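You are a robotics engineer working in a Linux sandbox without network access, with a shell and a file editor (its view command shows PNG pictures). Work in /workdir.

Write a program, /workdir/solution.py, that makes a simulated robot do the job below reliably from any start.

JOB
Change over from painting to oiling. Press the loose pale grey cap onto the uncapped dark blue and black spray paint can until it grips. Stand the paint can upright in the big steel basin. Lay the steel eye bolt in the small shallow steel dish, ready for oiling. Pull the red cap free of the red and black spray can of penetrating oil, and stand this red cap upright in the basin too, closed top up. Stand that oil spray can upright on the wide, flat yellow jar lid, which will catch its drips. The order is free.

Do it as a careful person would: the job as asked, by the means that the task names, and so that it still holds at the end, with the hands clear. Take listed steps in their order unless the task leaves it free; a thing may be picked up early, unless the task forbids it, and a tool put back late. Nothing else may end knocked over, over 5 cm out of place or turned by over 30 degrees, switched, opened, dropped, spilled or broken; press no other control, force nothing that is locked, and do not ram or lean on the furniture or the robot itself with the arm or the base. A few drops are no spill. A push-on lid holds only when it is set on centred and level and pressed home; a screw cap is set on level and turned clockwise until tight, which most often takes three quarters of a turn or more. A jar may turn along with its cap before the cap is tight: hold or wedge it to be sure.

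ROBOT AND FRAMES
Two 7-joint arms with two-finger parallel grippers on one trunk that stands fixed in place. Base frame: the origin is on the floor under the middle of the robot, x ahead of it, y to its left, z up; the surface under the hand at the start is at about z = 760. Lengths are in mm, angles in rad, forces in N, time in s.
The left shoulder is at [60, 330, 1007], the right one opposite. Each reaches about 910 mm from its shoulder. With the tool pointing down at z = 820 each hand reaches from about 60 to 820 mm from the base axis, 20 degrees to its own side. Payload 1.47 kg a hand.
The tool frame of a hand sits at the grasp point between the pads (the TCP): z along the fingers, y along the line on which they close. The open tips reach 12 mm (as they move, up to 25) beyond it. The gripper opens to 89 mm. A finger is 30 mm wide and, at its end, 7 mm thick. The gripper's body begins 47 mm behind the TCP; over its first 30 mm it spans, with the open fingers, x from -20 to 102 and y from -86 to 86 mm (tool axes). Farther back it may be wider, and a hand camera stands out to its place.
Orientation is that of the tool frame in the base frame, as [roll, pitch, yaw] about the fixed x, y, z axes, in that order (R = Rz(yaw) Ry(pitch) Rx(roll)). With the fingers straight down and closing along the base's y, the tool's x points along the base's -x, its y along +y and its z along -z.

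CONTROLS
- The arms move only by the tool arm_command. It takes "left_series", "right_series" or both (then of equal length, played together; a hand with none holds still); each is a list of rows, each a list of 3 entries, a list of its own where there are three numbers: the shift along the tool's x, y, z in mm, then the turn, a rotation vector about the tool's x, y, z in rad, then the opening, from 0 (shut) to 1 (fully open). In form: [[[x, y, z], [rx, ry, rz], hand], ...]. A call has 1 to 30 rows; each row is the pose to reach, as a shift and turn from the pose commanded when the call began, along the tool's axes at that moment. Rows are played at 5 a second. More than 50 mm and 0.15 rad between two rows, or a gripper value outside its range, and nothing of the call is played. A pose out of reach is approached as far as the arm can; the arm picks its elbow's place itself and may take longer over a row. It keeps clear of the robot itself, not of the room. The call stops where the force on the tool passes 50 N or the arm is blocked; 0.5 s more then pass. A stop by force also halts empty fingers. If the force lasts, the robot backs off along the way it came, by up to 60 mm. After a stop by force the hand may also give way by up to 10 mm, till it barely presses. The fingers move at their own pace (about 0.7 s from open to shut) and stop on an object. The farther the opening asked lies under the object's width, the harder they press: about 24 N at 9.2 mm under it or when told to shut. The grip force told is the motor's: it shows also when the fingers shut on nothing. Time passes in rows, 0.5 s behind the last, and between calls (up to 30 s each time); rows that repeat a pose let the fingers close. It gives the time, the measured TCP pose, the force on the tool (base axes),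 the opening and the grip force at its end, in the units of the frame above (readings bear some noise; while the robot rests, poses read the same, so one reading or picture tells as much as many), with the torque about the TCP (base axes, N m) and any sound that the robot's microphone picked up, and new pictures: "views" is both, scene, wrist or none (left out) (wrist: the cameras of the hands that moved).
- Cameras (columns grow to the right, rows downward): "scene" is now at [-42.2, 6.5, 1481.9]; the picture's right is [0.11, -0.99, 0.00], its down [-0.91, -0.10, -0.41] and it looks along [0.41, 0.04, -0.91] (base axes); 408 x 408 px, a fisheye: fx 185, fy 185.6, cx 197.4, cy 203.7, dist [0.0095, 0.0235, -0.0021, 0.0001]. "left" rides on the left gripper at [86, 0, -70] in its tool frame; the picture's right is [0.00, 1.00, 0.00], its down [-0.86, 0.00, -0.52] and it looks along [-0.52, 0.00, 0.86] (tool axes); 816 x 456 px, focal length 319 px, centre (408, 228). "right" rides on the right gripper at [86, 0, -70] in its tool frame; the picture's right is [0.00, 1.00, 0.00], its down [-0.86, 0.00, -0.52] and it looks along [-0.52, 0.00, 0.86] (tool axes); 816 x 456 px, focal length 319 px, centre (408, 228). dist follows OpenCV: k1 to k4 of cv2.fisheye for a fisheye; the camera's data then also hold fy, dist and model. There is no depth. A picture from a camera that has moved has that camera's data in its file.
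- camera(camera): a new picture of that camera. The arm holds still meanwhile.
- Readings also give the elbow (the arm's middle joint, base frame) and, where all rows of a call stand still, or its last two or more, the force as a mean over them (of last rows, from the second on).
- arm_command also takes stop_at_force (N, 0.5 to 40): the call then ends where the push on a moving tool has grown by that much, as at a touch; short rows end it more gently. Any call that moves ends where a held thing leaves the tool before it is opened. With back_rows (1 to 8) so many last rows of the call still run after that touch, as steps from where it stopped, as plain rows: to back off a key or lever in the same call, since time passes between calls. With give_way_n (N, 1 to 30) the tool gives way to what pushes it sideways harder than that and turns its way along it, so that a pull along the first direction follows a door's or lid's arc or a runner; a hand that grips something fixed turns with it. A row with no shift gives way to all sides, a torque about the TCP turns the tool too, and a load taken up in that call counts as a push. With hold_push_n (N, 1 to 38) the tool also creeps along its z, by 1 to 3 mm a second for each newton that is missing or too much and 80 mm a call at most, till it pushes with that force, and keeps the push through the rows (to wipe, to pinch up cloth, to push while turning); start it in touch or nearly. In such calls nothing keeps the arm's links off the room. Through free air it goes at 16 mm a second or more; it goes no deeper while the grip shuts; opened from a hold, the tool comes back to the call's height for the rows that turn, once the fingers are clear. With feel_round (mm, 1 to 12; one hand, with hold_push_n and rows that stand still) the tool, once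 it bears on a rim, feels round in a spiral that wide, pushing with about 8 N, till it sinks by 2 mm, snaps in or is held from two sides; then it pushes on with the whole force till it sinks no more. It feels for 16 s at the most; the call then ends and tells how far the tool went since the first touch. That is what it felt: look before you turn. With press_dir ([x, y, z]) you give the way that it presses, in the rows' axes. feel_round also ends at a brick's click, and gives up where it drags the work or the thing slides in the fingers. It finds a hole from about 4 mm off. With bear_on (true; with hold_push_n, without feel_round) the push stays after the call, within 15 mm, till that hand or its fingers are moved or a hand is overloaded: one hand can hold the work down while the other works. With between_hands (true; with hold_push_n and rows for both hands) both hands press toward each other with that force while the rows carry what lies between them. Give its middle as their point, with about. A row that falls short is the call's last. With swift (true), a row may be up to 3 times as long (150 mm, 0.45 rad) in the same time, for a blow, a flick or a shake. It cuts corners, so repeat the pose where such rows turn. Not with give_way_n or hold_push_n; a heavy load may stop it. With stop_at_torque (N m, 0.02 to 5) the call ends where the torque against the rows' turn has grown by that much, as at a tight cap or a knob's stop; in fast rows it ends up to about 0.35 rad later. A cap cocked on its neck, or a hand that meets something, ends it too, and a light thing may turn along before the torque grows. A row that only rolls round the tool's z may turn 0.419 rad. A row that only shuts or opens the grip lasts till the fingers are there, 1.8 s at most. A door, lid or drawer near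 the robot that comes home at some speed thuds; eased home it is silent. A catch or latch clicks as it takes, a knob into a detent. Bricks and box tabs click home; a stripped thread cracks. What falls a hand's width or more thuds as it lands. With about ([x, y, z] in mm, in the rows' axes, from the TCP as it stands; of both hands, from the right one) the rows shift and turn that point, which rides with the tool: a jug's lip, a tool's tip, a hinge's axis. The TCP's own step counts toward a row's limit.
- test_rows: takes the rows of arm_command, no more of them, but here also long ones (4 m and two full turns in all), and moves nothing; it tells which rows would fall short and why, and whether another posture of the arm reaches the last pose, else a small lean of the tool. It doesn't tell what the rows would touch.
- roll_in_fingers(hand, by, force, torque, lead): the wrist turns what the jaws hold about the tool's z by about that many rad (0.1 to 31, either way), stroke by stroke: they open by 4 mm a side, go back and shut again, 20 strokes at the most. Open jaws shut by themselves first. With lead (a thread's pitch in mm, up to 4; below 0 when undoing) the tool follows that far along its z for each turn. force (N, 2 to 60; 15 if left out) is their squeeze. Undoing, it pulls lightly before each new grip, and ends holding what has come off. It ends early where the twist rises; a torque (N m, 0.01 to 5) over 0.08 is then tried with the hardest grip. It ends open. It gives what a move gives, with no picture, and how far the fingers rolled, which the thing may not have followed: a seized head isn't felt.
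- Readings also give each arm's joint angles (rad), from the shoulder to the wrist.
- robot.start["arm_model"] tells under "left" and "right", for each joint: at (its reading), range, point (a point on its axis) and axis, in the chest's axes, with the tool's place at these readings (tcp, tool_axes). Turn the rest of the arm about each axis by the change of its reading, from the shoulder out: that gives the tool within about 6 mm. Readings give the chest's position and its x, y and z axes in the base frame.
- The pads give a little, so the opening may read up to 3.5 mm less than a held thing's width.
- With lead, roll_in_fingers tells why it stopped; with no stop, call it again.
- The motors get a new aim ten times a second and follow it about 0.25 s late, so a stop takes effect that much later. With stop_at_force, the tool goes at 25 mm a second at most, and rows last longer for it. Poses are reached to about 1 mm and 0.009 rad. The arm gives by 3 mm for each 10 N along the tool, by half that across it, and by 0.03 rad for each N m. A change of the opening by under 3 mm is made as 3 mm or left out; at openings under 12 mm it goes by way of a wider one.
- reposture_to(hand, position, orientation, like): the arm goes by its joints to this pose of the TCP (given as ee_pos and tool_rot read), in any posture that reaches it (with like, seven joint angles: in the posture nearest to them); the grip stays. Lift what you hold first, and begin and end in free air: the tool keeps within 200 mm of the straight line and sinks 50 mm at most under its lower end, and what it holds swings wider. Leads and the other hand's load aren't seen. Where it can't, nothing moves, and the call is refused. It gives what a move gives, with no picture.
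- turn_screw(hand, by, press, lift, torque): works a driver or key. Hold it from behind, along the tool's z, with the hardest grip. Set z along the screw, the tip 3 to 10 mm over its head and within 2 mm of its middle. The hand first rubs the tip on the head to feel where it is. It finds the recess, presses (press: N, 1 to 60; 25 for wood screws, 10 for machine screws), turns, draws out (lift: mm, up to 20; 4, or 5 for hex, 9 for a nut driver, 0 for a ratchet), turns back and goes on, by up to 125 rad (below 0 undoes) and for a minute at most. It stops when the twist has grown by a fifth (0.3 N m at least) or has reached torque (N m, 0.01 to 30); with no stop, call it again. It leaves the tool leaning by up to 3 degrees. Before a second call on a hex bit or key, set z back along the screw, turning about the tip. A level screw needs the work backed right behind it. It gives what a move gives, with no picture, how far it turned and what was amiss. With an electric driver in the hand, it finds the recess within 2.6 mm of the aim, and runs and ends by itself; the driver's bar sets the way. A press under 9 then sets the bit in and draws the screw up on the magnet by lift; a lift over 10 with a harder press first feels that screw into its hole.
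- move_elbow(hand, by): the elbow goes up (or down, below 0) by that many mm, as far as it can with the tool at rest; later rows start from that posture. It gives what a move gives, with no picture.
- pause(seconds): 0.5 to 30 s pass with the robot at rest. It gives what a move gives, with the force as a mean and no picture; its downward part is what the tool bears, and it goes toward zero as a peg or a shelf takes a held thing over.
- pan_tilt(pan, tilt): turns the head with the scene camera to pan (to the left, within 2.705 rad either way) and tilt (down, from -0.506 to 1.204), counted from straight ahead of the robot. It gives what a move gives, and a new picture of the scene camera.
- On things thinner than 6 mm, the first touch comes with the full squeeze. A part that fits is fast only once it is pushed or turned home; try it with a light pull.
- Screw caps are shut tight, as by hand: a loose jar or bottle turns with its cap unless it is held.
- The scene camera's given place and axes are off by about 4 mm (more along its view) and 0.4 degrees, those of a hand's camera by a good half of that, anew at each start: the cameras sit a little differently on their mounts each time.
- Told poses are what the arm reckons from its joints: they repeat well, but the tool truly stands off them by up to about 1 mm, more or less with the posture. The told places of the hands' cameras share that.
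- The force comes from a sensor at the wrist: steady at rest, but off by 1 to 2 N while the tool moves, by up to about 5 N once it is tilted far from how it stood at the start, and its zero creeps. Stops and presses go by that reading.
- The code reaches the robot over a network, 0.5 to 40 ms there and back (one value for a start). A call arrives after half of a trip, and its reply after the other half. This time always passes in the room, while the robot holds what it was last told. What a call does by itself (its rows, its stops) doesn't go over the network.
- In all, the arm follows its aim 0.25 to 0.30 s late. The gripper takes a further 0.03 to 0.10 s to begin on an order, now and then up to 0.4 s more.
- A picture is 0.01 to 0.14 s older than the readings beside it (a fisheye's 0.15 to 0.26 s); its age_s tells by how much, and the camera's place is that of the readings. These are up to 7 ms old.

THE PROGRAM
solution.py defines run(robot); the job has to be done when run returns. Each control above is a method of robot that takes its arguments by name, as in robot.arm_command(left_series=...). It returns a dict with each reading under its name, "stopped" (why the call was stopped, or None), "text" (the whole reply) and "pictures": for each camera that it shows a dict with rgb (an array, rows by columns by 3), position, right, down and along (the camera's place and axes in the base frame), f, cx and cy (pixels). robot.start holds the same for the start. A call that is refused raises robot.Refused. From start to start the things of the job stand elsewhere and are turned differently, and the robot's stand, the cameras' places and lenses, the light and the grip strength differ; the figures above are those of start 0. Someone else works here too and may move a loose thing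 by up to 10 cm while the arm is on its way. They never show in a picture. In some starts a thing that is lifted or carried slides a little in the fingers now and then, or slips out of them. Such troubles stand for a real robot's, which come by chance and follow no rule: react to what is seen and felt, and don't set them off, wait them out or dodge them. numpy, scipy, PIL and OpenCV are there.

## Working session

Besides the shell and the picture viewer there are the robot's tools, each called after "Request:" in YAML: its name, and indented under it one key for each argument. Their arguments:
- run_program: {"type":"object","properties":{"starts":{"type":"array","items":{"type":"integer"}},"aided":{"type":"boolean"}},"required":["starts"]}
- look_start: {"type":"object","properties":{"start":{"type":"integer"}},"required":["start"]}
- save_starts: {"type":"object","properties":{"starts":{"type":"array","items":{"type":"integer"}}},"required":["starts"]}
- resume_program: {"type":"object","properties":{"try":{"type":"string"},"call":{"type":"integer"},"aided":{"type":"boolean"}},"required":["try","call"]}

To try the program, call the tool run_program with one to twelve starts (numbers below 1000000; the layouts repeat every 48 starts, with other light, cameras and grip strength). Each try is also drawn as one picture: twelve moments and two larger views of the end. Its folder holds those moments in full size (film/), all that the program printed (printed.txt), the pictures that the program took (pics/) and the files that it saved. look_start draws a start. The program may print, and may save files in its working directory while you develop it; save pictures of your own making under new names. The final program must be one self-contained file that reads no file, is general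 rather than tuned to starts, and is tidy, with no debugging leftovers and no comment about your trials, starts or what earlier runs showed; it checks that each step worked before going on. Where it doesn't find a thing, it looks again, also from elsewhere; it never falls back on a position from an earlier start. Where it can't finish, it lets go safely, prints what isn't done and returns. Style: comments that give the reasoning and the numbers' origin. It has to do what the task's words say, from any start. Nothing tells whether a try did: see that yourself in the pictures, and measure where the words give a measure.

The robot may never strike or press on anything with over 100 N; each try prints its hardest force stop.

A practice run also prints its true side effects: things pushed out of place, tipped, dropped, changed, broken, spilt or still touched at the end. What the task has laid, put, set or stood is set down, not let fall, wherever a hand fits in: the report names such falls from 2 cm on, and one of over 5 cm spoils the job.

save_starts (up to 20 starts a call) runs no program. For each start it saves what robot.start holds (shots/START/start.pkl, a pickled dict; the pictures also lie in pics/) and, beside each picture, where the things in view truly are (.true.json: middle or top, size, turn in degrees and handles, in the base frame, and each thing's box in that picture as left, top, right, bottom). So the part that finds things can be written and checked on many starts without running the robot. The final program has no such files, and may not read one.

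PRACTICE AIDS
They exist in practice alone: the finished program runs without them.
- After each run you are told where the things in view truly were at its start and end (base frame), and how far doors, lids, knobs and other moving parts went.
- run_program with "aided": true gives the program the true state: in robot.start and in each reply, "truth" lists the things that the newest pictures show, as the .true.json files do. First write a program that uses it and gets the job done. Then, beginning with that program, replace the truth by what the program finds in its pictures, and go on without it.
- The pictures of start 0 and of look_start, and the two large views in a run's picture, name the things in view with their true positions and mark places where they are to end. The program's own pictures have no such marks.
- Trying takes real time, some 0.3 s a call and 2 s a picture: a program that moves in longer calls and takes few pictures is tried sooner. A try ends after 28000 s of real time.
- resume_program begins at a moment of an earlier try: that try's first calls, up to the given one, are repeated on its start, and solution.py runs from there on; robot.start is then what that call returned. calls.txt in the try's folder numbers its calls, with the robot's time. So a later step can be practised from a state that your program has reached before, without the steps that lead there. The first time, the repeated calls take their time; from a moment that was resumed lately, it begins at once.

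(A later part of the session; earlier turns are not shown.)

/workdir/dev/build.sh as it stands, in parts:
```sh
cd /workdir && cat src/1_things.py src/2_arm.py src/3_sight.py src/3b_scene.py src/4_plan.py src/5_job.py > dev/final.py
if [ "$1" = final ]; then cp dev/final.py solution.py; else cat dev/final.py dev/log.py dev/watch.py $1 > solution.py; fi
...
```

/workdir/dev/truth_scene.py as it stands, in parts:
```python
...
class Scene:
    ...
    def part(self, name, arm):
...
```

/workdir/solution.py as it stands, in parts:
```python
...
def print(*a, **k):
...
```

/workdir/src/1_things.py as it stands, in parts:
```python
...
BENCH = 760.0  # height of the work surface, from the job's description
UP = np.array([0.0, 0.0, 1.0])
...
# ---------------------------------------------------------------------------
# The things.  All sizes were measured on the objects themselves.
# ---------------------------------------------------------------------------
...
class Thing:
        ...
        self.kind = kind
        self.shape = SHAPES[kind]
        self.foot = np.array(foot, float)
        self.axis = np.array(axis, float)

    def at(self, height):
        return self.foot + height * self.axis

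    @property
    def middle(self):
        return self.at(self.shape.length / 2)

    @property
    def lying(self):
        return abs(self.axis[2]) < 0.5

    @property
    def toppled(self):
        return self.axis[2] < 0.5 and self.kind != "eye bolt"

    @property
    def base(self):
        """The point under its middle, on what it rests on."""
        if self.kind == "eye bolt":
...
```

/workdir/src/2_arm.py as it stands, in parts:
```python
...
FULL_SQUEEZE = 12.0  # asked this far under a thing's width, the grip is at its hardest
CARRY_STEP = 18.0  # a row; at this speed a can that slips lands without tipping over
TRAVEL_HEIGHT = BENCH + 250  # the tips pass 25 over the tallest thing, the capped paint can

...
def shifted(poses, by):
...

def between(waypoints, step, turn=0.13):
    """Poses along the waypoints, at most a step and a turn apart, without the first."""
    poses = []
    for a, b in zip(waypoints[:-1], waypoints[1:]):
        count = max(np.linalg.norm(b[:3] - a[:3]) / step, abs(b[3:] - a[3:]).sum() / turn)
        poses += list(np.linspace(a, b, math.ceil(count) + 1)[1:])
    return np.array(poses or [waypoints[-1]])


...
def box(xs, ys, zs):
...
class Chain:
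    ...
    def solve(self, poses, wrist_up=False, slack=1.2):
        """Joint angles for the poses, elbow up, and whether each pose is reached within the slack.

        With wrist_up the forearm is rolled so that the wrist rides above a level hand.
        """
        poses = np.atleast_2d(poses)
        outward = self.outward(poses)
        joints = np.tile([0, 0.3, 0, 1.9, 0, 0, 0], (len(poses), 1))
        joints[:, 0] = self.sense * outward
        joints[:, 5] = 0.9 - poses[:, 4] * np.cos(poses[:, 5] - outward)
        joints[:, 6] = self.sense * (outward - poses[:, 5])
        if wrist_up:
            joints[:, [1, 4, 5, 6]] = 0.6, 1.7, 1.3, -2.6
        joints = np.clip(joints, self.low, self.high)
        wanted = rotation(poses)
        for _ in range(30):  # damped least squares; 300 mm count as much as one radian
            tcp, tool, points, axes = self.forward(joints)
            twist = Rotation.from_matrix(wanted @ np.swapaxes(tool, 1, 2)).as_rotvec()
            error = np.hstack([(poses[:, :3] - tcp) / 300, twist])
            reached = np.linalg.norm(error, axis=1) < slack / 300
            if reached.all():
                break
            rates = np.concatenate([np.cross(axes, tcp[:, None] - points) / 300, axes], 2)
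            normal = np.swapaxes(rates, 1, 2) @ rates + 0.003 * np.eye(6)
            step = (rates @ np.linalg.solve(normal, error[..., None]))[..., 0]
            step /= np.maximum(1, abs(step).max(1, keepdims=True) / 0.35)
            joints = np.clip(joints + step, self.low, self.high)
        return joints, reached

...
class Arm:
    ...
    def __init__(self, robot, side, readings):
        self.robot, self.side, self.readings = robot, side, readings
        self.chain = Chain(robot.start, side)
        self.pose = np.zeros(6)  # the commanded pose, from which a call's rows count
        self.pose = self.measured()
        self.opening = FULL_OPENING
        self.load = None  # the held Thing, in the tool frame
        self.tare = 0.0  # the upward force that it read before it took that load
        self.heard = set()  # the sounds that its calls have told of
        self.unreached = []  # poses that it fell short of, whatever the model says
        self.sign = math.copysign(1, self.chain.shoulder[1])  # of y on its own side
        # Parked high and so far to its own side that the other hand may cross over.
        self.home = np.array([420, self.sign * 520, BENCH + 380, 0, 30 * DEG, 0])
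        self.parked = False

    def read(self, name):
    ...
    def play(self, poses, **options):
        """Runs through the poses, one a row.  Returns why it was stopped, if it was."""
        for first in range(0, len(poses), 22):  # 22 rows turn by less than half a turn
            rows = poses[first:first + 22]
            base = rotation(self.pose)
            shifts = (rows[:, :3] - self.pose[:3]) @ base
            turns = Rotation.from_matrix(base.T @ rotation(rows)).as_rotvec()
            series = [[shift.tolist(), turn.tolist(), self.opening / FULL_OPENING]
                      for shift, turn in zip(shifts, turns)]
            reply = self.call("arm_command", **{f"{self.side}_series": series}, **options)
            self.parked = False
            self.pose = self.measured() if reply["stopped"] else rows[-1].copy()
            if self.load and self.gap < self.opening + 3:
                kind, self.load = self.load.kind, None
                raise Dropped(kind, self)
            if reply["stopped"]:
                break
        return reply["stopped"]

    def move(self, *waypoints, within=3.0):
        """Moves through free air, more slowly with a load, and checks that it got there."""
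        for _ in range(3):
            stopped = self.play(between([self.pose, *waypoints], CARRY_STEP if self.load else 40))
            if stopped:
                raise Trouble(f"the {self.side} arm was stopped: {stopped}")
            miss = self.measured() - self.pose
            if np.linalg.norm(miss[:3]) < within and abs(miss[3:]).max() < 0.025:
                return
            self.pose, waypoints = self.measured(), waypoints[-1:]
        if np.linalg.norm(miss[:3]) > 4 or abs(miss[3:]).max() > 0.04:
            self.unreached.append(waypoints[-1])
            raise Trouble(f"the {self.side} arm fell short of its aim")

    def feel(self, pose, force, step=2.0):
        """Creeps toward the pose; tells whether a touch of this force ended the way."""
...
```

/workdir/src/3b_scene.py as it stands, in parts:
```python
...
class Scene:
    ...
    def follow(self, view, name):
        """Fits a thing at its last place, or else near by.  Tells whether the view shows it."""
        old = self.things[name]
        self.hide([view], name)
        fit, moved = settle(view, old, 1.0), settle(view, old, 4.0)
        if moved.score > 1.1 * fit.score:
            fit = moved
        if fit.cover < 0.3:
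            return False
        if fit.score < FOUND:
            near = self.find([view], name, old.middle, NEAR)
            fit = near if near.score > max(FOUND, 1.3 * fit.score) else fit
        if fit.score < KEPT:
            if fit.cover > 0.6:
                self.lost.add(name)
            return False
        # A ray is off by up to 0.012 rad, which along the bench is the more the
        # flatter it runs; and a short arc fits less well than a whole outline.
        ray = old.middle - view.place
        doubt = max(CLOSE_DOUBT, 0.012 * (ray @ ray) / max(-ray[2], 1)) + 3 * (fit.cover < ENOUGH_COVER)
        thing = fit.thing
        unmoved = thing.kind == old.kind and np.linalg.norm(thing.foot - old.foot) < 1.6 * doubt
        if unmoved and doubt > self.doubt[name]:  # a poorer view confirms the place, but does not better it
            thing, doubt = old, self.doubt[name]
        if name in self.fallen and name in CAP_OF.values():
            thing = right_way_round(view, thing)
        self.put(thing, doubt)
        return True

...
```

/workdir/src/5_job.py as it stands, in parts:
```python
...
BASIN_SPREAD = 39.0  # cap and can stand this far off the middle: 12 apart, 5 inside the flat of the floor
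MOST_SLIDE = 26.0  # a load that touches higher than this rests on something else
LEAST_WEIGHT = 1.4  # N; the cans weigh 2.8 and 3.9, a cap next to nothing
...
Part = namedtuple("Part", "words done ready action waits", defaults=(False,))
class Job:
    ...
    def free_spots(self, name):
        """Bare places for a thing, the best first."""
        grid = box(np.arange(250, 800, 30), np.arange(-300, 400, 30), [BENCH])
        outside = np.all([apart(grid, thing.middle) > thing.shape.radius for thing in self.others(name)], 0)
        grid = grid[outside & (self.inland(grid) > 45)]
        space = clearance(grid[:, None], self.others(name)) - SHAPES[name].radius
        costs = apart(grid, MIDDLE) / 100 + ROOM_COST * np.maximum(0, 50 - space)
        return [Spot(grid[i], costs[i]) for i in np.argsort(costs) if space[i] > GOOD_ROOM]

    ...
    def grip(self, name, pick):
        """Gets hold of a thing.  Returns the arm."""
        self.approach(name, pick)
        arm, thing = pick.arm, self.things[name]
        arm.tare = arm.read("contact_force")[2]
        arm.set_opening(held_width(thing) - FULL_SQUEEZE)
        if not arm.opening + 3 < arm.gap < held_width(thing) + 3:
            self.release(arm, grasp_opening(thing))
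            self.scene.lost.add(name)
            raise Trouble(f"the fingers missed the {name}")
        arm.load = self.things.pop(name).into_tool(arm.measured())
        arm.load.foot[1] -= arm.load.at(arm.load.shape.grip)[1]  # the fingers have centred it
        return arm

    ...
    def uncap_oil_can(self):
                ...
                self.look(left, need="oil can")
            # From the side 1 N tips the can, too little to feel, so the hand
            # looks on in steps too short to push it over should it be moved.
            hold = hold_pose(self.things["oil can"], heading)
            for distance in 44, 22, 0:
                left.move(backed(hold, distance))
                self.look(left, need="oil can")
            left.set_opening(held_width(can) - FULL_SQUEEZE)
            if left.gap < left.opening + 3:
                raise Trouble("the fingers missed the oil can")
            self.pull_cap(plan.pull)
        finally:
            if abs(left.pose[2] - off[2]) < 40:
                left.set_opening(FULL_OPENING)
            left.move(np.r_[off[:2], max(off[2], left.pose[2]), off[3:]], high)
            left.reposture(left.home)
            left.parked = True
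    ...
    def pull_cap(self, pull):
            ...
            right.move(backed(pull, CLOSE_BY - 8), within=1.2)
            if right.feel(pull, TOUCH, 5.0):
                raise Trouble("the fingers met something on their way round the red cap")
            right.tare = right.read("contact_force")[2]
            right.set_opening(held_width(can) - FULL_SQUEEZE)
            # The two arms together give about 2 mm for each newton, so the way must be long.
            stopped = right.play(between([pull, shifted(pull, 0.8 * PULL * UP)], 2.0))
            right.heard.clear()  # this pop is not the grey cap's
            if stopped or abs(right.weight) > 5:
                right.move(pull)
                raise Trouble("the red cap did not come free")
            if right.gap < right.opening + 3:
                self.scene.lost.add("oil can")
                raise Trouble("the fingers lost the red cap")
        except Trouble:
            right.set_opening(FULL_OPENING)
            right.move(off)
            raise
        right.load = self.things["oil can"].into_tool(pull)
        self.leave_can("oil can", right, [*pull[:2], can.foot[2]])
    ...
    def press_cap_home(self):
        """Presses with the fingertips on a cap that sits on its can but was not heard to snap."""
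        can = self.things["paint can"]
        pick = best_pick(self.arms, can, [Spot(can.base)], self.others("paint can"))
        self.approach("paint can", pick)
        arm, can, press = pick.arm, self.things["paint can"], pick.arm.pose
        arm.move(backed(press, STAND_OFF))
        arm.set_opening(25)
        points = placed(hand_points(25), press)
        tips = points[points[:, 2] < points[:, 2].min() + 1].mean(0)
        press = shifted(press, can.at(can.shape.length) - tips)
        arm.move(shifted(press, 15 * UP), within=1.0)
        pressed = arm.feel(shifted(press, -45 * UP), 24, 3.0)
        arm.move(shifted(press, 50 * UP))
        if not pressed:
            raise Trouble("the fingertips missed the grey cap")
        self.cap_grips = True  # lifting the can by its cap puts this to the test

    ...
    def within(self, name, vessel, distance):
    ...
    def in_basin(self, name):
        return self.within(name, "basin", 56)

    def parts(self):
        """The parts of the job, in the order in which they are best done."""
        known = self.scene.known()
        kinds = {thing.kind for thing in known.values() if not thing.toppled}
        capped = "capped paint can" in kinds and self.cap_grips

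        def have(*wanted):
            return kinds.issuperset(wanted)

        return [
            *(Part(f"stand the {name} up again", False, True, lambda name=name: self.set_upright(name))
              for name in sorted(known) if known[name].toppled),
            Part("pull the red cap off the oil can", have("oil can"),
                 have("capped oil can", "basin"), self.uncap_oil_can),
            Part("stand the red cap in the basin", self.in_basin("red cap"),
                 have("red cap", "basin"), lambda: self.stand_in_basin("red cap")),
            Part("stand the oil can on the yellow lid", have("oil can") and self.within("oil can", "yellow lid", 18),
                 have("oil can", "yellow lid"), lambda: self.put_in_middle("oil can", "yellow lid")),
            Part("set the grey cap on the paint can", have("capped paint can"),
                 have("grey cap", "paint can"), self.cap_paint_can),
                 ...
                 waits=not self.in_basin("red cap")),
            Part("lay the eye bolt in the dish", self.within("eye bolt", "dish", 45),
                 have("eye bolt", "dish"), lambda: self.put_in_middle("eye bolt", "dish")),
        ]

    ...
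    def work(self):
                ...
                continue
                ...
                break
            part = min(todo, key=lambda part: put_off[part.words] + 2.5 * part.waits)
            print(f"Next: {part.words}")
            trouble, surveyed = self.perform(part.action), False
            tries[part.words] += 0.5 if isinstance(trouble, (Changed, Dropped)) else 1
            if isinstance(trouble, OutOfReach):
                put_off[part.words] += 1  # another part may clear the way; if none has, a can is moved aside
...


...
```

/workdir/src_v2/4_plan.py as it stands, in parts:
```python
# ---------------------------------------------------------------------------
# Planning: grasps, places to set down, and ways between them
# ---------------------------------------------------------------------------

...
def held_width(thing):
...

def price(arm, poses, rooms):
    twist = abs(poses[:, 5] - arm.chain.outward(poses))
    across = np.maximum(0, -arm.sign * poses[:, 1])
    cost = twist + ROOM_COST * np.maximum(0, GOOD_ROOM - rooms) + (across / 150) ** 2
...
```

Request:
run_program:
  starts: [201,202,203,204,205,206,207,208,209,210,211,212]
  aided: true

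```text
start 201: the program ran to its end; ended at 264 s after 182 calls; force stops 0; side effects: none; picture: runs/042_start201/film.png
truly, at the start (base frame, mm): spray can middle [623.0, -112.0, 849.0], turned -2.0 degrees; steel basin middle [570.0, -330.0, 797.0], turned -90.0 degrees; eye bolt middle [587.0, 11.0, 764.0], turned 122.0 degrees; steel parts dish middle [500.0, 195.0, 781.0], turned 166.0 degrees; penetrating oil can middle [737.0, 5.0, 841.0], turned 178.0 degrees; lid middle [737.0, 5.0, 913.0], turned 178.0 degrees; yellow jar lid middle [680.0, 250.0, 768.0], turned -90.0 degrees; lid middle [500.0, -100.0, 786.0], turned -90.0 degrees
truly, at the end (base frame, mm): spray can middle [531.0, -321.0, 853.0], turned -11.0 degrees; steel basin middle [570.0, -330.0, 797.0], turned -90.0 degrees; eye bolt middle [501.0, 196.0, 778.0], turned 165.0 degrees; steel parts dish middle [500.0, 195.0, 781.0], turned 166.0 degrees; penetrating oil can middle [681.0, 250.0, 857.0], turned -168.0 degrees; lid middle [606.0, -343.0, 787.0], turned 87.0 degrees; yellow jar lid middle [680.0, 250.0, 768.0], turned -90.0 degrees; lid middle [531.0, -321.0, 937.0], turned -100.0 degrees; parts case latch middle [607.0, 716.0, 810.0], turned to -0.0 degrees (shut 0.0, open 90.0)
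truly, parts that move: parts case latch turns from 0 (shut) to 90 (open) degrees: -0 at the start, -0 to -0 on the way, -0 at the end; top middle drawer unit drawer slides from 0 (shut) to 455 (open) mm: 0 at the start, 0 to 0 on the way, 0 at the end; green motor shaft turns from 0 (shut) to 360 (open) degrees: -0 at the start, -0 to -0 on the way, -0 at the end; blue pliers handle turns from 0 (shut) to 32 (open) degrees: 0 at the start, 0 to 0 on the way, 0 at the end; red pliers handle turns from 0 (shut) to 32 (open) degrees: -0 at the start, -0 to -0 on the way, -0 at the end; second middle drawer unit drawer slides from 0 (shut) to 455 (open) mm: 0 at the start, 0 to 0 on the way, 0 at the end; third middle drawer unit drawer slides from 0 (shut) to 455 (open) mm: 0 at the start, 0 to 0 on the way, 0 at the end
Next: pull the red cap off the oil can
Next: stand the oil can on the yellow lid
Next: set the grey cap on the paint can
Next: stand the paint can in the basin
  the capped paint can slipped from the fingers
Next: press the grey cap home
Next: stand the paint can in the basin
Next: lay the eye bolt in the dish
The job is done.

start 202: the program ran to its end; ended at 233 s after 153 calls; force stops 0; side effects: none; picture: runs/042_start202/film.png
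truly, at the start (base frame, mm): spray can middle [682.0, -40.0, 849.0], turned 82.0 degrees; steel basin middle [570.0, -280.0, 797.0], turned -90.0 degrees; eye bolt middle [413.0, 339.0, 764.0], turned 79.0 degrees; steel parts dish middle [573.0, 466.0, 781.0], turned -171.0 degrees; penetrating oil can middle [700.0, 114.0, 841.0], turned -99.0 degrees; lid middle [700.0, 114.0, 913.0], turned -99.0 degrees; yellow jar lid middle [680.0, 300.0, 768.0], turned -90.0 degrees; lid middle [500.0, -50.0, 786.0], turned -90.0 degrees
truly, at the end (base frame, mm): spray can middle [536.0, -259.0, 853.0], turned 67.0 degrees; steel basin middle [570.0, -280.0, 797.0], turned -90.0 degrees; eye bolt middle [577.0, 467.0, 778.0], turned 15.0 degrees; steel parts dish middle [573.0, 466.0, 781.0], turned -171.0 degrees; penetrating oil can middle [682.0, 300.0, 857.0], turned -84.0 degrees; lid middle [610.0, -282.0, 787.0], turned -154.0 degrees; yellow jar lid middle [680.0, 300.0, 768.0], turned -90.0 degrees; lid middle [536.0, -259.0, 937.0], turned -106.0 degrees
truly, parts that move: top middle drawer unit drawer slides from 0 (shut) to 455 (open) mm: 0 at the start, 0 to 0 on the way, 0 at the end; green motor shaft turns from 0 (shut) to 360 (open) degrees: -0 at the start, -0 to -0 on the way, -0 at the end; second middle drawer unit drawer slides from 0 (shut) to 455 (open) mm: 0 at the start, 0 to 0 on the way, 0 at the end; blue pliers handle turns from 0 (shut) to 32 (open) degrees: 0 at the start, 0 to 0 on the way, 0 at the end; red pliers handle turns from 0 (shut) to 32 (open) degrees: -0 at the start, -0 to -0 on the way, -0 at the end; third middle drawer unit drawer slides from 0 (shut) to 455 (open) mm: 0 at the start, 0 to 0 on the way, 0 at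 the end; parts case latch turns from 0 (shut) to 90 (open) degrees: -0 at the start, -0 to -0 on the way, -0 at the end; top left drawer unit drawer slides from 0 (shut) to 455 (open) mm: 0 at the start, 0 to 0 on the way, 0 at the end
Next: pull the red cap off the oil can
Next: stand the oil can on the yellow lid
Next: set the grey cap on the paint can
Next: stand the paint can in the basin
Next: lay the eye bolt in the dish
The job is done.

start 203: the program ran to its end; ended at 272 s after 177 calls; force stops 0; side effects: none; picture: runs/042_start203/film.png
truly, at the start (base frame, mm): spray can middle [766.0, -59.0, 849.0], turned 96.0 degrees; steel basin middle [620.0, -230.0, 797.0], turned -90.0 degrees; eye bolt middle [590.0, 253.0, 764.0], turned 21.0 degrees; steel parts dish middle [500.0, 583.0, 781.0], turned -99.0 degrees; penetrating oil can middle [732.0, 103.0, 841.0], turned 15.0 degrees; lid middle [732.0, 103.0, 913.0], turned 15.0 degrees; yellow jar lid middle [730.0, 350.0, 768.0], turned -90.0 degrees; lid middle [550.0, 0.0, 786.0], turned -90.0 degrees
truly, at the end (base frame, mm): spray can middle [580.0, -240.0, 853.0], turned 96.0 degrees; steel basin middle [620.0, -230.0, 797.0], turned -90.0 degrees; eye bolt middle [501.0, 584.0, 778.0], turned 30.0 degrees; steel parts dish middle [500.0, 583.0, 781.0], turned -99.0 degrees; penetrating oil can middle [733.0, 352.0, 857.0], turned 31.0 degrees; lid middle [657.0, -220.0, 787.0], turned -25.0 degrees; yellow jar lid middle [730.0, 350.0, 768.0], turned -90.0 degrees; lid middle [580.0, -240.0, 937.0], turned -90.0 degrees
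truly, parts that move: top middle drawer unit drawer slides from 0 (shut) to 455 (open) mm: 0 at the start, 0 to 0 on the way, 0 at the end; green motor shaft turns from 0 (shut) to 360 (open) degrees: -0 at the start, -0 to -0 on the way, -0 at the end; second middle drawer unit drawer slides from 0 (shut) to 455 (open) mm: 0 at the start, 0 to 0 on the way, 0 at the end; blue pliers handle turns from 0 (shut) to 32 (open) degrees: 0 at the start, 0 to 0 on the way, 0 at the end; red pliers handle turns from 0 (shut) to 32 (open) degrees: -0 at the start, -0 to -0 on the way, -0 at the end; third middle drawer unit drawer slides from 0 (shut) to 455 (open) mm: 0 at the start, 0 to 0 on the way, 0 at the end; top left drawer unit drawer slides from 0 (shut) to 455 (open) mm: 0 at the start, 0 to 0 on the way, 0 at the end; parts case lid turns from 0 (shut) to 115 (open) degrees: -0 at the start, -0 to -0 on the way, -0 at the end
Next: pull the red cap off the oil can
Next: stand the oil can on the yellow lid
Next: set the grey cap on the paint can
Next: stand the paint can in the basin
Next: lay the eye bolt in the dish
  the fingers missed the eye bolt
Next: lay the eye bolt in the dish
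The job is done.

start 204: the program ran to its end; ended at 240 s after 157 calls; force stops 0; side effects: none; picture: runs/042_start204/film.png
truly, at the start (base frame, mm): spray can middle [665.0, -9.0, 849.0], turned -15.0 degrees; steel basin middle [520.0, -280.0, 797.0], turned -90.0 degrees; eye bolt middle [512.0, 62.0, 764.0], turned 46.0 degrees; steel parts dish middle [412.0, 333.0, 781.0], turned -61.0 degrees; penetrating oil can middle [635.0, 109.0, 841.0], turned -171.0 degrees; lid middle [635.0, 109.0, 913.0], turned -171.0 degrees; yellow jar lid middle [630.0, 300.0, 768.0], turned -90.0 degrees; lid middle [450.0, -50.0, 786.0], turned -90.0 degrees
truly, at the end (base frame, mm): spray can middle [479.0, -282.0, 853.0], turned -30.0 degrees; steel basin middle [520.0, -280.0, 797.0], turned -90.0 degrees; eye bolt middle [412.0, 334.0, 778.0], turned 0.0 degrees; steel parts dish middle [412.0, 333.0, 781.0], turned -61.0 degrees; penetrating oil can middle [633.0, 300.0, 857.0], turned -170.0 degrees; lid middle [556.0, -280.0, 787.0], turned 104.0 degrees; yellow jar lid middle [630.0, 300.0, 768.0], turned -90.0 degrees; lid middle [479.0, -282.0, 937.0], turned -105.0 degrees; parts case latch middle [557.0, 766.0, 810.0], turned to -0.0 degrees (shut 0.0, open 90.0)
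truly, parts that move: parts case latch turns from 0 (shut) to 90 (open) degrees: -0 at the start, -0 to -0 on the way, -0 at the end; top middle drawer unit drawer slides from 0 (shut) to 455 (open) mm: 0 at the start, 0 to 0 on the way, 0 at the end; green motor shaft turns from 0 (shut) to 360 (open) degrees: -0 at the start, -0 to -0 on the way, -0 at the end; second middle drawer unit drawer slides from 0 (shut) to 455 (open) mm: 0 at the start, 0 to 0 on the way, 0 at the end; red pliers handle turns from 0 (shut) to 32 (open) degrees: -0 at the start, -0 to -0 on the way, -0 at the end; blue pliers handle turns from 0 (shut) to 32 (open) degrees: 0 at the start, 0 to 0 on the way, 0 at the end; third middle drawer unit drawer slides from 0 (shut) to 455 (open) mm: 0 at the start, 0 to 0 on the way, 0 at the end
Next: pull the red cap off the oil can
Next: stand the oil can on the yellow lid
Next: set the grey cap on the paint can
Next: stand the paint can in the basin
Next: lay the eye bolt in the dish
The job is done.

start 205: the program ran to its end; ended at 237 s after 154 calls; force stops 0; side effects: none; picture: runs/042_start205/film.png
truly, at the start (base frame, mm): spray can middle [676.0, 27.0, 849.0], turned 92.0 degrees; steel basin middle [570.0, -280.0, 797.0], turned -90.0 degrees; eye bolt middle [424.0, 220.0, 764.0], turned -55.0 degrees; steel parts dish middle [523.0, 379.0, 781.0], turned 89.0 degrees; penetrating oil can middle [704.0, 120.0, 841.0], turned -131.0 degrees; lid middle [704.0, 120.0, 913.0], turned -131.0 degrees; yellow jar lid middle [680.0, 300.0, 768.0], turned -90.0 degrees; lid middle [500.0, -50.0, 786.0], turned -90.0 degrees
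truly, at the end (base frame, mm): spray can middle [530.0, -269.0, 853.0], turned 74.0 degrees; steel basin middle [570.0, -280.0, 797.0], turned -90.0 degrees; eye bolt middle [526.0, 380.0, 778.0], turned 0.0 degrees; steel parts dish middle [523.0, 379.0, 781.0], turned 89.0 degrees; penetrating oil can middle [682.0, 301.0, 857.0], turned -55.0 degrees; lid middle [606.0, -269.0, 787.0], turned -180.0 degrees; yellow jar lid middle [680.0, 300.0, 768.0], turned -90.0 degrees; lid middle [530.0, -269.0, 937.0], turned -108.0 degrees
truly, parts that move: top middle drawer unit drawer slides from 0 (shut) to 455 (open) mm: 0 at the start, 0 to 0 on the way, 0 at the end; green motor shaft turns from 0 (shut) to 360 (open) degrees: -0 at the start, -0 to -0 on the way, -0 at the end; second middle drawer unit drawer slides from 0 (shut) to 455 (open) mm: 0 at the start, 0 to 0 on the way, 0 at the end; blue pliers handle turns from 0 (shut) to 32 (open) degrees: 0 at the start, 0 to 0 on the way, 0 at the end; red pliers handle turns from 0 (shut) to 32 (open) degrees: -0 at the start, -0 to -0 on the way, -0 at the end; top left drawer unit drawer slides from 0 (shut) to 455 (open) mm: 0 at the start, 0 to 0 on the way, 0 at the end
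Next: pull the red cap off the oil can
Next: stand the oil can on the yellow lid
Next: set the grey cap on the paint can
Next: stand the paint can in the basin
Next: lay the eye bolt in the dish
The job is done.

start 206: the program ran to its end; ended at 244 s after 157 calls; force stops 0; side effects: none; picture: runs/042_start206/film.png
truly, at the start (base frame, mm): spray can middle [515.0, -14.0, 849.0], turned 100.0 degrees; steel basin middle [570.0, -330.0, 797.0], turned -90.0 degrees; eye bolt middle [430.0, 150.0, 764.0], turned 5.0 degrees; steel parts dish middle [521.0, 488.0, 781.0], turned 46.0 degrees; penetrating oil can middle [694.0, 8.0, 841.0], turned 41.0 degrees; lid middle [694.0, 8.0, 913.0], turned 41.0 degrees; yellow jar lid middle [680.0, 250.0, 768.0], turned -90.0 degrees; lid middle [500.0, -100.0, 786.0], turned -90.0 degrees
truly, at the end (base frame, mm): spray can middle [532.0, -318.0, 853.0], turned 70.0 degrees; steel basin middle [570.0, -330.0, 797.0], turned -90.0 degrees; eye bolt middle [523.0, 488.0, 778.0], turned 15.0 degrees; steel parts dish middle [521.0, 488.0, 781.0], turned 46.0 degrees; penetrating oil can middle [681.0, 249.0, 857.0], turned 56.0 degrees; lid middle [609.0, -340.0, 787.0], turned -59.0 degrees; yellow jar lid middle [680.0, 250.0, 768.0], turned -90.0 degrees; lid middle [532.0, -318.0, 937.0], turned -121.0 degrees; parts case latch middle [607.0, 716.0, 810.0], turned to -0.0 degrees (shut 0.0, open 90.0)
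truly, parts that move: parts case latch turns from 0 (shut) to 90 (open) degrees: -0 at the start, -0 to -0 on the way, -0 at the end; top middle drawer unit drawer slides from 0 (shut) to 455 (open) mm: 0 at the start, 0 to 0 on the way, 0 at the end; green motor shaft turns from 0 (shut) to 360 (open) degrees: -0 at the start, -0 to -0 on the way, -0 at the end; second middle drawer unit drawer slides from 0 (shut) to 455 (open) mm: 0 at the start, 0 to 0 on the way, 0 at the end; blue pliers handle turns from 0 (shut) to 32 (open) degrees: 0 at the start, 0 to 0 on the way, 0 at the end; red pliers handle turns from 0 (shut) to 32 (open) degrees: -0 at the start, -0 to -0 on the way, -0 at the end; third middle drawer unit drawer slides from 0 (shut) to 455 (open) mm: 0 at the start, 0 to 0 on the way, 0 at the end; top left drawer unit drawer slides from 0 (shut) to 455 (open) mm: 0 at the start, 0 to 0 on the way, 0 at the end
Next: pull the red cap off the oil can
Next: stand the oil can on the yellow lid
Next: set the grey cap on the paint can
Next: stand the paint can in the basin
Next: lay the eye bolt in the dish
The job is done.

start 207: the program ran to its end; ended at 275 s after 185 calls; force stops 0; side effects: none; picture: runs/042_start207/film.png
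truly, at the start (base frame, mm): spray can middle [741.0, -81.0, 849.0], turned -176.0 degrees; steel basin middle [620.0, -280.0, 797.0], turned -90.0 degrees; eye bolt middle [505.0, 150.0, 764.0], turned 165.0 degrees; steel parts dish middle [635.0, 514.0, 781.0], turned 108.0 degrees; penetrating oil can middle [723.0, 47.0, 841.0], turned 51.0 degrees; lid middle [723.0, 47.0, 913.0], turned 51.0 degrees; yellow jar lid middle [730.0, 300.0, 768.0], turned -90.0 degrees; lid middle [550.0, -50.0, 786.0], turned -90.0 degrees
truly, at the end (base frame, mm): spray can middle [585.0, -258.0, 853.0], turned -172.0 degrees; steel basin middle [620.0, -280.0, 797.0], turned -90.0 degrees; eye bolt middle [637.0, 514.0, 778.0], turned -165.0 degrees; steel parts dish middle [635.0, 514.0, 781.0], turned 108.0 degrees; penetrating oil can middle [732.0, 299.0, 857.0], turned 74.0 degrees; lid middle [657.0, -279.0, 787.0], turned -29.0 degrees; yellow jar lid middle [730.0, 300.0, 768.0], turned -90.0 degrees; lid middle [585.0, -258.0, 937.0], turned -87.0 degrees
truly, parts that move: top middle drawer unit drawer slides from 0 (shut) to 455 (open) mm: 0 at the start, 0 to 0 on the way, 0 at the end; green motor shaft turns from 0 (shut) to 360 (open) degrees: -0 at the start, -0 to -0 on the way, -0 at the end; second middle drawer unit drawer slides from 0 (shut) to 455 (open) mm: 0 at the start, 0 to 0 on the way, 0 at the end; blue pliers handle turns from 0 (shut) to 32 (open) degrees: 0 at the start, 0 to 0 on the way, 0 at the end; red pliers handle turns from 0 (shut) to 32 (open) degrees: -0 at the start, -0 to -0 on the way, -0 at the end; third middle drawer unit drawer slides from 0 (shut) to 455 (open) mm: 0 at the start, 0 to 0 on the way, 0 at the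 end; parts case latch turns from 0 (shut) to 90 (open) degrees: -0 at the start, -0 to -0 on the way, -0 at the end; top left drawer unit drawer slides from 0 (shut) to 455 (open) mm: 0 at the start, 0 to 0 on the way, 0 at the end
Next: pull the red cap off the oil can
Next: stand the oil can on the yellow lid
Next: set the grey cap on the paint can
Next: stand the paint can in the basin
  the capped paint can slipped from the fingers
Next: press the grey cap home
Next: stand the paint can in the basin
Next: lay the eye bolt in the dish
The job is done.

start 208: the program ran to its end; ended at 262 s after 173 calls; force stops 0; side effects: none; picture: runs/042_start208/film.png
truly, at the start (base frame, mm): spray can middle [733.0, -88.0, 849.0], turned -95.0 degrees; steel basin middle [570.0, -280.0, 797.0], turned -90.0 degrees; eye bolt middle [457.0, 160.0, 764.0], turned 135.0 degrees; steel parts dish middle [484.0, 319.0, 781.0], turned -12.0 degrees; penetrating oil can middle [686.0, 31.0, 841.0], turned -68.0 degrees; lid middle [686.0, 31.0, 913.0], turned -68.0 degrees; yellow jar lid middle [680.0, 300.0, 768.0], turned -90.0 degrees; lid middle [500.0, -50.0, 786.0], turned -90.0 degrees
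truly, at the end (base frame, mm): spray can middle [532.0, -271.0, 853.0], turned -95.0 degrees; steel basin middle [570.0, -280.0, 797.0], turned -90.0 degrees; eye bolt middle [486.0, 319.0, 778.0], turned 180.0 degrees; steel parts dish middle [484.0, 319.0, 781.0], turned -12.0 degrees; penetrating oil can middle [680.0, 300.0, 857.0], turned -44.0 degrees; lid middle [608.0, -271.0, 787.0], turned -137.0 degrees; yellow jar lid middle [680.0, 300.0, 768.0], turned -90.0 degrees; lid middle [532.0, -271.0, 937.0], turned -93.0 degrees
truly, parts that move: top middle drawer unit drawer slides from 0 (shut) to 455 (open) mm: 0 at the start, 0 to 0 on the way, 0 at the end; green motor shaft turns from 0 (shut) to 360 (open) degrees: -0 at the start, -0 to -0 on the way, -0 at the end; second middle drawer unit drawer slides from 0 (shut) to 455 (open) mm: 0 at the start, 0 to 0 on the way, 0 at the end; blue pliers handle turns from 0 (shut) to 32 (open) degrees: 0 at the start, 0 to 0 on the way, 0 at the end; red pliers handle turns from 0 (shut) to 32 (open) degrees: -0 at the start, -0 to -0 on the way, -0 at the end; third middle drawer unit drawer slides from 0 (shut) to 455 (open) mm: 0 at the start, 0 to 0 on the way, 0 at the end
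Next: pull the red cap off the oil can
Next: stand the oil can on the yellow lid
  the oil can slipped from the fingers
Next: stand the oil can on the yellow lid
Next: set the grey cap on the paint can
Next: stand the paint can in the basin
Next: lay the eye bolt in the dish
The job is done.

start 209: the program ran to its end; ended at 236 s after 156 calls; force stops 0; side effects: none; picture: runs/042_start209/film.png
truly, at the start (base frame, mm): spray can middle [652.0, -151.0, 849.0], turned 24.0 degrees; steel basin middle [570.0, -330.0, 797.0], turned -90.0 degrees; eye bolt middle [622.0, 105.0, 764.0], turned 81.0 degrees; steel parts dish middle [483.0, 381.0, 781.0], turned 111.0 degrees; penetrating oil can middle [671.0, -5.0, 841.0], turned 68.0 degrees; lid middle [671.0, -5.0, 913.0], turned 68.0 degrees; yellow jar lid middle [680.0, 250.0, 768.0], turned -90.0 degrees
truly, at the end (base frame, mm): spray can middle [608.0, -328.0, 853.0], turned 8.0 degrees; steel basin middle [570.0, -330.0, 797.0], turned -90.0 degrees; eye bolt middle [485.0, 380.0, 778.0], turned 180.0 degrees; steel parts dish middle [483.0, 381.0, 781.0], turned 111.0 degrees; penetrating oil can middle [682.0, 251.0, 857.0], turned 83.0 degrees; lid middle [530.0, -331.0, 787.0], turned -17.0 degrees; yellow jar lid middle [680.0, 250.0, 768.0], turned -90.0 degrees; lid middle [608.0, -328.0, 937.0], turned -121.0 degrees; parts case latch middle [607.0, 716.0, 810.0], turned to -0.0 degrees (shut 0.0, open 90.0)
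truly, parts that move: parts case latch turns from 0 (shut) to 90 (open) degrees: -0 at the start, -0 to -0 on the way, -0 at the end; top middle drawer unit drawer slides from 0 (shut) to 455 (open) mm: 0 at the start, 0 to 0 on the way, 0 at the end; green motor shaft turns from 0 (shut) to 360 (open) degrees: -0 at the start, -0 to -0 on the way, -0 at the end; second middle drawer unit drawer slides from 0 (shut) to 455 (open) mm: 0 at the start, 0 to 0 on the way, 0 at the end; blue pliers handle turns from 0 (shut) to 32 (open) degrees: 0 at the start, 0 to 0 on the way, 0 at the end; red pliers handle turns from 0 (shut) to 32 (open) degrees: -0 at the start, -0 to -0 on the way, -0 at the end; top left drawer unit drawer slides from 0 (shut) to 455 (open) mm: 0 at the start, 0 to 0 on the way, 0 at the end
Next: pull the red cap off the oil can
Next: stand the oil can on the yellow lid
Next: set the grey cap on the paint can
Next: stand the paint can in the basin
Next: lay the eye bolt in the dish
The job is done.

start 210: the program ran to its end; ended at 325 s after 218 calls; force stops 0; side effects: none; picture: runs/042_start210/film.png
truly, at the start (base frame, mm): spray can middle [665.0, 55.0, 849.0], turned 109.0 degrees; steel basin middle [620.0, -280.0, 797.0], turned -90.0 degrees; eye bolt middle [563.0, 45.0, 764.0], turned 138.0 degrees; steel parts dish middle [523.0, 504.0, 781.0], turned -148.0 degrees; penetrating oil can middle [846.0, 135.0, 841.0], turned 3.0 degrees; lid middle [846.0, 135.0, 913.0], turned 3.0 degrees; yellow jar lid middle [730.0, 300.0, 768.0], turned -90.0 degrees; lid middle [550.0, -50.0, 786.0], turned -90.0 degrees
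truly, at the end (base frame, mm): spray can middle [583.0, -290.0, 853.0], turned 90.0 degrees; steel basin middle [620.0, -280.0, 797.0], turned -90.0 degrees; eye bolt middle [524.0, 504.0, 778.0], turned -165.0 degrees; steel parts dish middle [523.0, 504.0, 781.0], turned -148.0 degrees; penetrating oil can middle [732.0, 299.0, 857.0], turned 17.0 degrees; lid middle [658.0, -271.0, 787.0], turned -58.0 degrees; yellow jar lid middle [730.0, 300.0, 768.0], turned -90.0 degrees; lid middle [583.0, -290.0, 937.0], turned -109.0 degrees
truly, parts that move: top middle drawer unit drawer slides from 0 (shut) to 455 (open) mm: 0 at the start, 0 to 0 on the way, 0 at the end; second middle drawer unit drawer slides from 0 (shut) to 455 (open) mm: 0 at the start, 0 to 0 on the way, 0 at the end; blue pliers handle turns from 0 (shut) to 32 (open) degrees: 0 at the start, 0 to 0 on the way, 0 at the end; red pliers handle turns from 0 (shut) to 32 (open) degrees: -0 at the start, -0 to -0 on the way, -0 at the end; third middle drawer unit drawer slides from 0 (shut) to 455 (open) mm: 0 at the start, 0 to 0 on the way, 0 at the end; top left drawer unit drawer slides from 0 (shut) to 455 (open) mm: 0 at the start, 0 to 0 on the way, 0 at the end; parts case lid turns from 0 (shut) to 115 (open) degrees: -0 at the start, -0 to -0 on the way, -0 at the end; second left drawer unit drawer slides from 0 (shut) to 455 (open) mm: 0 at the start, 0 to 0 on the way, 0 at the end
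Next: pull the red cap off the oil can
Next: pull the red cap off the oil can
Next: stand the oil can on the yellow lid
Next: set the grey cap on the paint can
Next: stand the paint can in the basin
  the capped paint can slipped from the fingers
Next: press the grey cap home
Next: stand the paint can in the basin
Next: lay the eye bolt in the dish
The job is done.

start 211: the program ran to its end; ended at 283 s after 185 calls; force stops 0; side effects: none; picture: runs/042_start211/film.png
truly, at the start (base frame, mm): spray can middle [633.0, 99.0, 849.0], turned -67.0 degrees; steel basin middle [570.0, -280.0, 797.0], turned -90.0 degrees; eye bolt middle [449.0, 84.0, 764.0], turned 170.0 degrees; steel parts dish middle [454.0, 459.0, 781.0], turned 171.0 degrees; penetrating oil can middle [784.0, 127.0, 841.0], turned 8.0 degrees; lid middle [784.0, 127.0, 913.0], turned 8.0 degrees; yellow jar lid middle [680.0, 300.0, 768.0], turned -90.0 degrees; lid middle [500.0, -50.0, 786.0], turned -90.0 degrees
truly, at the end (base frame, mm): spray can middle [597.0, -252.0, 853.0], turned -81.0 degrees; steel basin middle [570.0, -280.0, 797.0], turned -90.0 degrees; eye bolt middle [456.0, 459.0, 778.0], turned -165.0 degrees; steel parts dish middle [454.0, 459.0, 781.0], turned 171.0 degrees; penetrating oil can middle [683.0, 300.0, 857.0], turned 23.0 degrees; lid middle [533.0, -292.0, 787.0], turned -52.0 degrees; yellow jar lid middle [680.0, 300.0, 768.0], turned -90.0 degrees; lid middle [597.0, -252.0, 937.0], turned -90.0 degrees
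truly, parts that move: top middle drawer unit drawer slides from 0 (shut) to 455 (open) mm: 0 at the start, 0 to 0 on the way, 0 at the end; second middle drawer unit drawer slides from 0 (shut) to 455 (open) mm: 0 at the start, 0 to 0 on the way, 0 at the end; red pliers handle turns from 0 (shut) to 32 (open) degrees: -0 at the start, -0 to -0 on the way, -0 at the end; third middle drawer unit drawer slides from 0 (shut) to 455 (open) mm: 0 at the start, 0 to 0 on the way, 0 at the end; blue pliers handle turns from 0 (shut) to 32 (open) degrees: 0 at the start, 0 to 0 on the way, 0 at the end; top left drawer unit drawer slides from 0 (shut) to 455 (open) mm: 0 at the start, 0 to 0 on the way, 0 at the end; parts case lid turns from 0 (shut) to 115 (open) degrees: -0 at the start, -0 to -0 on the way, -0 at the end; second left drawer unit drawer slides from 0 (shut) to 455 (open) mm: 0 at the start, 0 to 0 on the way, 0 at the end
Next: pull the red cap off the oil can
Next: pull the red cap off the oil can
Next: stand the oil can on the yellow lid
Next: set the grey cap on the paint can
Next: stand the paint can in the basin
Next: lay the eye bolt in the dish
The job is done.

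start 212: the program ran to its end; ended at 349 s after 232 calls; force stops 0; side effects: none; picture: runs/042_start212/film.png
truly, at the start (base frame, mm): spray can middle [511.0, 98.0, 849.0], turned -113.0 degrees; steel basin middle [620.0, -230.0, 797.0], turned -90.0 degrees; eye bolt middle [531.0, 236.0, 764.0], turned -97.0 degrees; steel parts dish middle [572.0, 624.0, 781.0], turned -94.0 degrees; penetrating oil can middle [885.0, 163.0, 841.0], turned 22.0 degrees; lid middle [885.0, 163.0, 913.0], turned 22.0 degrees; yellow jar lid middle [730.0, 350.0, 768.0], turned -90.0 degrees; lid middle [550.0, 0.0, 786.0], turned -90.0 degrees
truly, at the end (base frame, mm): spray can middle [581.0, -218.0, 853.0], turned -140.0 degrees; steel basin middle [620.0, -230.0, 797.0], turned -90.0 degrees; eye bolt middle [574.0, 623.0, 778.0], turned -150.0 degrees; steel parts dish middle [572.0, 624.0, 781.0], turned -94.0 degrees; penetrating oil can middle [733.0, 349.0, 857.0], turned 13.0 degrees; lid middle [660.0, -222.0, 787.0], turned -71.0 degrees; yellow jar lid middle [730.0, 350.0, 768.0], turned -90.0 degrees; lid middle [581.0, -218.0, 937.0], turned -131.0 degrees
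truly, parts that move: top middle drawer unit drawer slides from 0 (shut) to 455 (open) mm: 0 at the start, 0 to 0 on the way, 0 at the end; green motor shaft turns from 0 (shut) to 360 (open) degrees: -0 at the start, -0 to -0 on the way, -0 at the end; blue pliers handle turns from 0 (shut) to 32 (open) degrees: 0 at the start, 0 to 0 on the way, 0 at the end; second middle drawer unit drawer slides from 0 (shut) to 455 (open) mm: 0 at the start, 0 to 0 on the way, 0 at the end; red pliers handle turns from 0 (shut) to 32 (open) degrees: -0 at the start, -0 to -0 on the way, -0 at the end; third middle drawer unit drawer slides from 0 (shut) to 455 (open) mm: 0 at the start, 0 to 0 on the way, 0 at the end; top left drawer unit drawer slides from 0 (shut) to 455 (open) mm: 0 at the start, 0 to 0 on the way, 0 at the end; parts case lid turns from 0 (shut) to 115 (open) degrees: -0 at the start, -0 to -0 on the way, -0 at the end
Next: pull the red cap off the oil can
Next: pull the red cap off the oil can
Next: stand the oil can on the yellow lid
Next: set the grey cap on the paint can
Next: stand the paint can in the basin
Next: lay the eye bolt in the dish
  the eye bolt slipped from the fingers
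Next: lay the eye bolt in the dish
  the eye bolt slipped from the fingers
Next: lay the eye bolt in the dish
The job is done.
```

```bash
cd /workdir; rm -rf src_v3; cp -r src src_v3; python - <<'E'
def edit(p, *pairs):
    s=open(p).read()
    for old,new in pairs:
        assert s.count(old)==1,(p,old,s.count(old))
        s=s.replace(old,new)
    open(p,'w').write(s)

edit('src/1_things.py',
 ("# The things.  All sizes were measured on the objects themselves.",
  "# The things.  Outer sizes are the objects' own; rims, steps and labels were\n# measured in close pictures."))

edit('src/2_arm.py',
 ("CARRY_STEP = 18.0  # a row; at this speed a can that slips lands without tipping over\n",
  "FREE_STEP, TURN_STEP = 40.0, 0.13  # a row, safely under its limits of 50 and 0.15\n"
  "CARRY_STEP = 18.0  # a row; at this speed a can that slips lands without tipping over\n"),
 ('def between(waypoints, step, turn=0.13):\n    """Poses along the waypoints, at most a step and a turn apart, without the first."""',
  'def between(waypoints, step):\n    """Poses along the waypoints, one for each row, without the first."""'),
 ("abs(b[3:] - a[3:]).sum() / turn)", "abs(b[3:] - a[3:]).sum() / TURN_STEP)"),
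 ("CARRY_STEP if self.load else 40))", "CARRY_STEP if self.load else FREE_STEP))"),
 ('''    @property
    def weight(self):
''','''    @property
    def grips(self):
        """Fingers that are told to squeeze stop short only if something is between them."""
        return self.gap >= self.opening + 3

    @property
    def weight(self):
'''),
 ("if self.load and self.gap < self.opening + 3:", "if self.load and not self.grips:"),
 ('''        """Moves through free air, more slowly with a load, and checks that it got there."""
''','''        """Moves through free air, more slowly with a load, and checks that it got there.

        Poses are reached to about 1 and 0.009 rad; three or four times that is a true miss.
        """
'''),
 ("        # Parked high and so far", "        # Parked high and so far"),
 ("        joints = np.tile([0, 0.3, 0, 1.9, 0, 0, 0], (len(poses), 1))\n",
  "        joints = np.tile([0, 0.3, 0, 1.9, 0, 0, 0], (len(poses), 1))  # first guess: half stretched out\n"),
)

edit('src/3b_scene.py',
 ("        if fit.cover < 0.3:\n", "        if fit.cover < 0.3:  # too little of it is in sight to tell anything\n"),
 ("            if fit.cover > 0.6:\n", "            if fit.cover > 0.6:  # it would have shown, so it is gone\n"),
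)

edit('src/4_plan.py',
 ('''def price(arm, poses, rooms):
''','''def price(arm, poses, rooms):
    """The cost of each pose: for a turned wrist, for little room, and for crossing to the other side."""
'''),
 ("# Planning: grasps, places to set down, and ways between them\n",
  "# Planning: grasps, places to set down, and ways between them.  Room and reach\n"
  "# decide what may be done; the weights in the costs only rank what remains.\n"),
)

edit('src/5_job.py',
 ("MOST_SLIDE = 26.0",
  "# How far off the middle a thing counts as in place.  A can or cap has 52 of play\n"
  "# in the basin and 23 on the lid; a bolt within 45 lies inside the dish's wall at 65.\n"
  "IN_BASIN, ON_LID, IN_DISH = 56.0, 18.0, 45.0\n"
  "MOST_SLIDE = 26.0"),
 ('return self.within(name, "basin", 56)', 'return self.within(name, "basin", IN_BASIN)'),
 ('''Part("stand the oil can on the yellow lid", have("oil can") and self.within("oil can", "yellow lid", 18),
''','''Part("stand the oil can on the yellow lid",
                 have("oil can") and self.within("oil can", "yellow lid", ON_LID),
'''),
 ('self.within("eye bolt", "dish", 45)', 'self.within("eye bolt", "dish", IN_DISH)'),
 ("if not arm.opening + 3 < arm.gap < held_width(thing) + 3:", "if not arm.grips or arm.gap > held_width(thing) + 3:"),
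 ("if left.gap < left.opening + 3:", "if not left.grips:"),
 ("if right.gap < right.opening + 3:", "if not right.grips:"),
 ("        grid = box(np.arange(250, 800, 30), np.arange(-300, 400, 30), [BENCH])\n",
  "        grid = box(np.arange(250, 800, 30), np.arange(-300, 400, 30), [BENCH])  # what is in easy reach\n"),
 ("            if stopped or abs(right.weight) > 5:\n",
  "            if stopped or abs(right.weight) > 5:  # a free cap pulls with next to nothing\n"),
 ("        pressed = arm.feel(shifted(press, -45 * UP), 24, 3.0)\n",
  "        pressed = arm.feel(shifted(press, -45 * UP), 24, 3.0)  # twice what the snap takes\n"),
 ("            part = min(todo, key=lambda part: put_off[part.words] + 2.5 * part.waits)\n",
  "            # A part that waits goes first only once the others have been put off three times.\n"
  "            part = min(todo, key=lambda part: put_off[part.words] + 2.5 * part.waits)\n"),
 ("            tries[part.words] += 0.5 if isinstance(trouble, (Changed, Dropped)) else 1\n",
  "            tries[part.words] += 0.5 if isinstance(trouble, (Changed, Dropped)) else 1  # mere bad luck counts half\n"),
)
E
grep -n "between(" src/*.py dev/mock*.py dev/scen*.py | cut -c1-170; sh dev/build.sh final; awk 'length>120{print FILENAME": "FNR": "length}' solution.py; python -m pycodestyle --max-line-length=120 solution.py 2>&1 | head; python -m pyflakes --version; wc -l solution.py; (timeout 500 python dev/mock.py 0 2>&1 | tail -5 | cut -c1-200)
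```

```text
src/2_arm.py:39:def between(waypoints, step):
src/2_arm.py:224:            stopped = self.play(between([self.pose, *waypoints], CARRY_STEP if self.load else FREE_STEP))
src/2_arm.py:237:        return bool(self.play(between([self.pose, pose], step), stop_at_force=force))
src/4_plan.py:218:        poses = np.vstack([start, between([start, via, end], 15)])
src/5_job.py:162:        poses = between([arm.pose, *path], CARRY_STEP)
src/5_job.py:356:            stopped = right.play(between([pull, shifted(pull, 0.8 * PULL * UP)], 2.0))
dev/scenB.py:5:    j.travel(arm, p); arm.play(between([p, shifted(p, 125 * way)], 12)); arm.move(shifted(arm.pose, 40 * UP)); arm.call('pause', seconds=3)
python3.13: No module named pycodestyle
1750 solution.py
bad 0 [(5, 32), (6, 16)]
7 unreach:r:move<park<begin (31, None, 0)
python3.13: No module named pyflakes
```

```bash
cd /workdir; cat > dev/unused.py <<'E'
import ast, collections, builtins, symtable
src=open('/workdir/solution.py').read(); t=ast.parse(src)
loads=collections.Counter(n.id for n in ast.walk(t) if isinstance(n,ast.Name) and isinstance(n.ctx,ast.Load))
attrs=collections.Counter(n.attr for n in ast.walk(t) if isinstance(n,ast.Attribute) and isinstance(n.ctx,ast.Load))
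for n in ast.walk(t):
    if isinstance(n,(ast.FunctionDef,ast.ClassDef)) and not loads[n.name] and not attrs[n.name] and not n.name.startswith('__'): print('unused def',n.name)
    if isinstance(n,(ast.Import,ast.ImportFrom)):
        for a in n.names:
            if not loads[a.asname or a.name]: print('unused import',a.name)
    if isinstance(n,ast.Attribute) and isinstance(n.ctx,ast.Store) and not attrs[n.attr]: print('unused attr',n.attr,n.lineno)
    if isinstance(n,ast.Name) and isinstance(n.ctx,ast.Store) and not loads[n.id] and not attrs[n.id] and n.id!='_': print('unused name',n.id,n.lineno)
    if isinstance(n,ast.FunctionDef):
        l={m.id for m in ast.walk(n) if isinstance(m,ast.Name) and isinstance(m.ctx,ast.Load)}
        s={m.id for m in ast.walk(n) if isinstance(m,ast.Name) and isinstance(m.ctx,ast.Store)}|{a.arg for a in n.args.args}
        for x in s-l-{'_','self'}: print('unused local',n.name,x)
top=symtable.symtable(src,'s','exec'); g={s.get_name() for s in top.get_symbols() if s.is_assigned() or s.is_imported() or s.is_namespace()}
def walk(tb):
    for s in tb.get_symbols():
        if s.is_global() and s.get_name() not in g and not hasattr(builtins,s.get_name()): print('undefined',tb.get_name(),s.get_name())
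    for c in tb.get_children(): walk(c)
walk(top)
L=src.split('\n')
for i,l in enumerate(L):
    if l!=l.rstrip(): print('trailing',i+1)
    if l.startswith(('def ','class ','# ----')) and i>2 and not L[i-1].startswith('#') and not (L[i-1]=='' and L[i-2]==''): print('blank lines',i+1,l[:40])
    if i>2 and l=='' and L[i-1]=='' and L[i-2]=='': print('3 blanks',i+1)
E
python dev/unused.py; grep -n -i -E "start[s ]|trial|earlier|debug|todo:|open\(|truth" solution.py | cut -c1-150
```

```text
1141:    vias = [start + (end - start) / 2]
1143:        vias += [shifted(start + (end - start) * part, aside * swerve)
1732:            if not todo:
```

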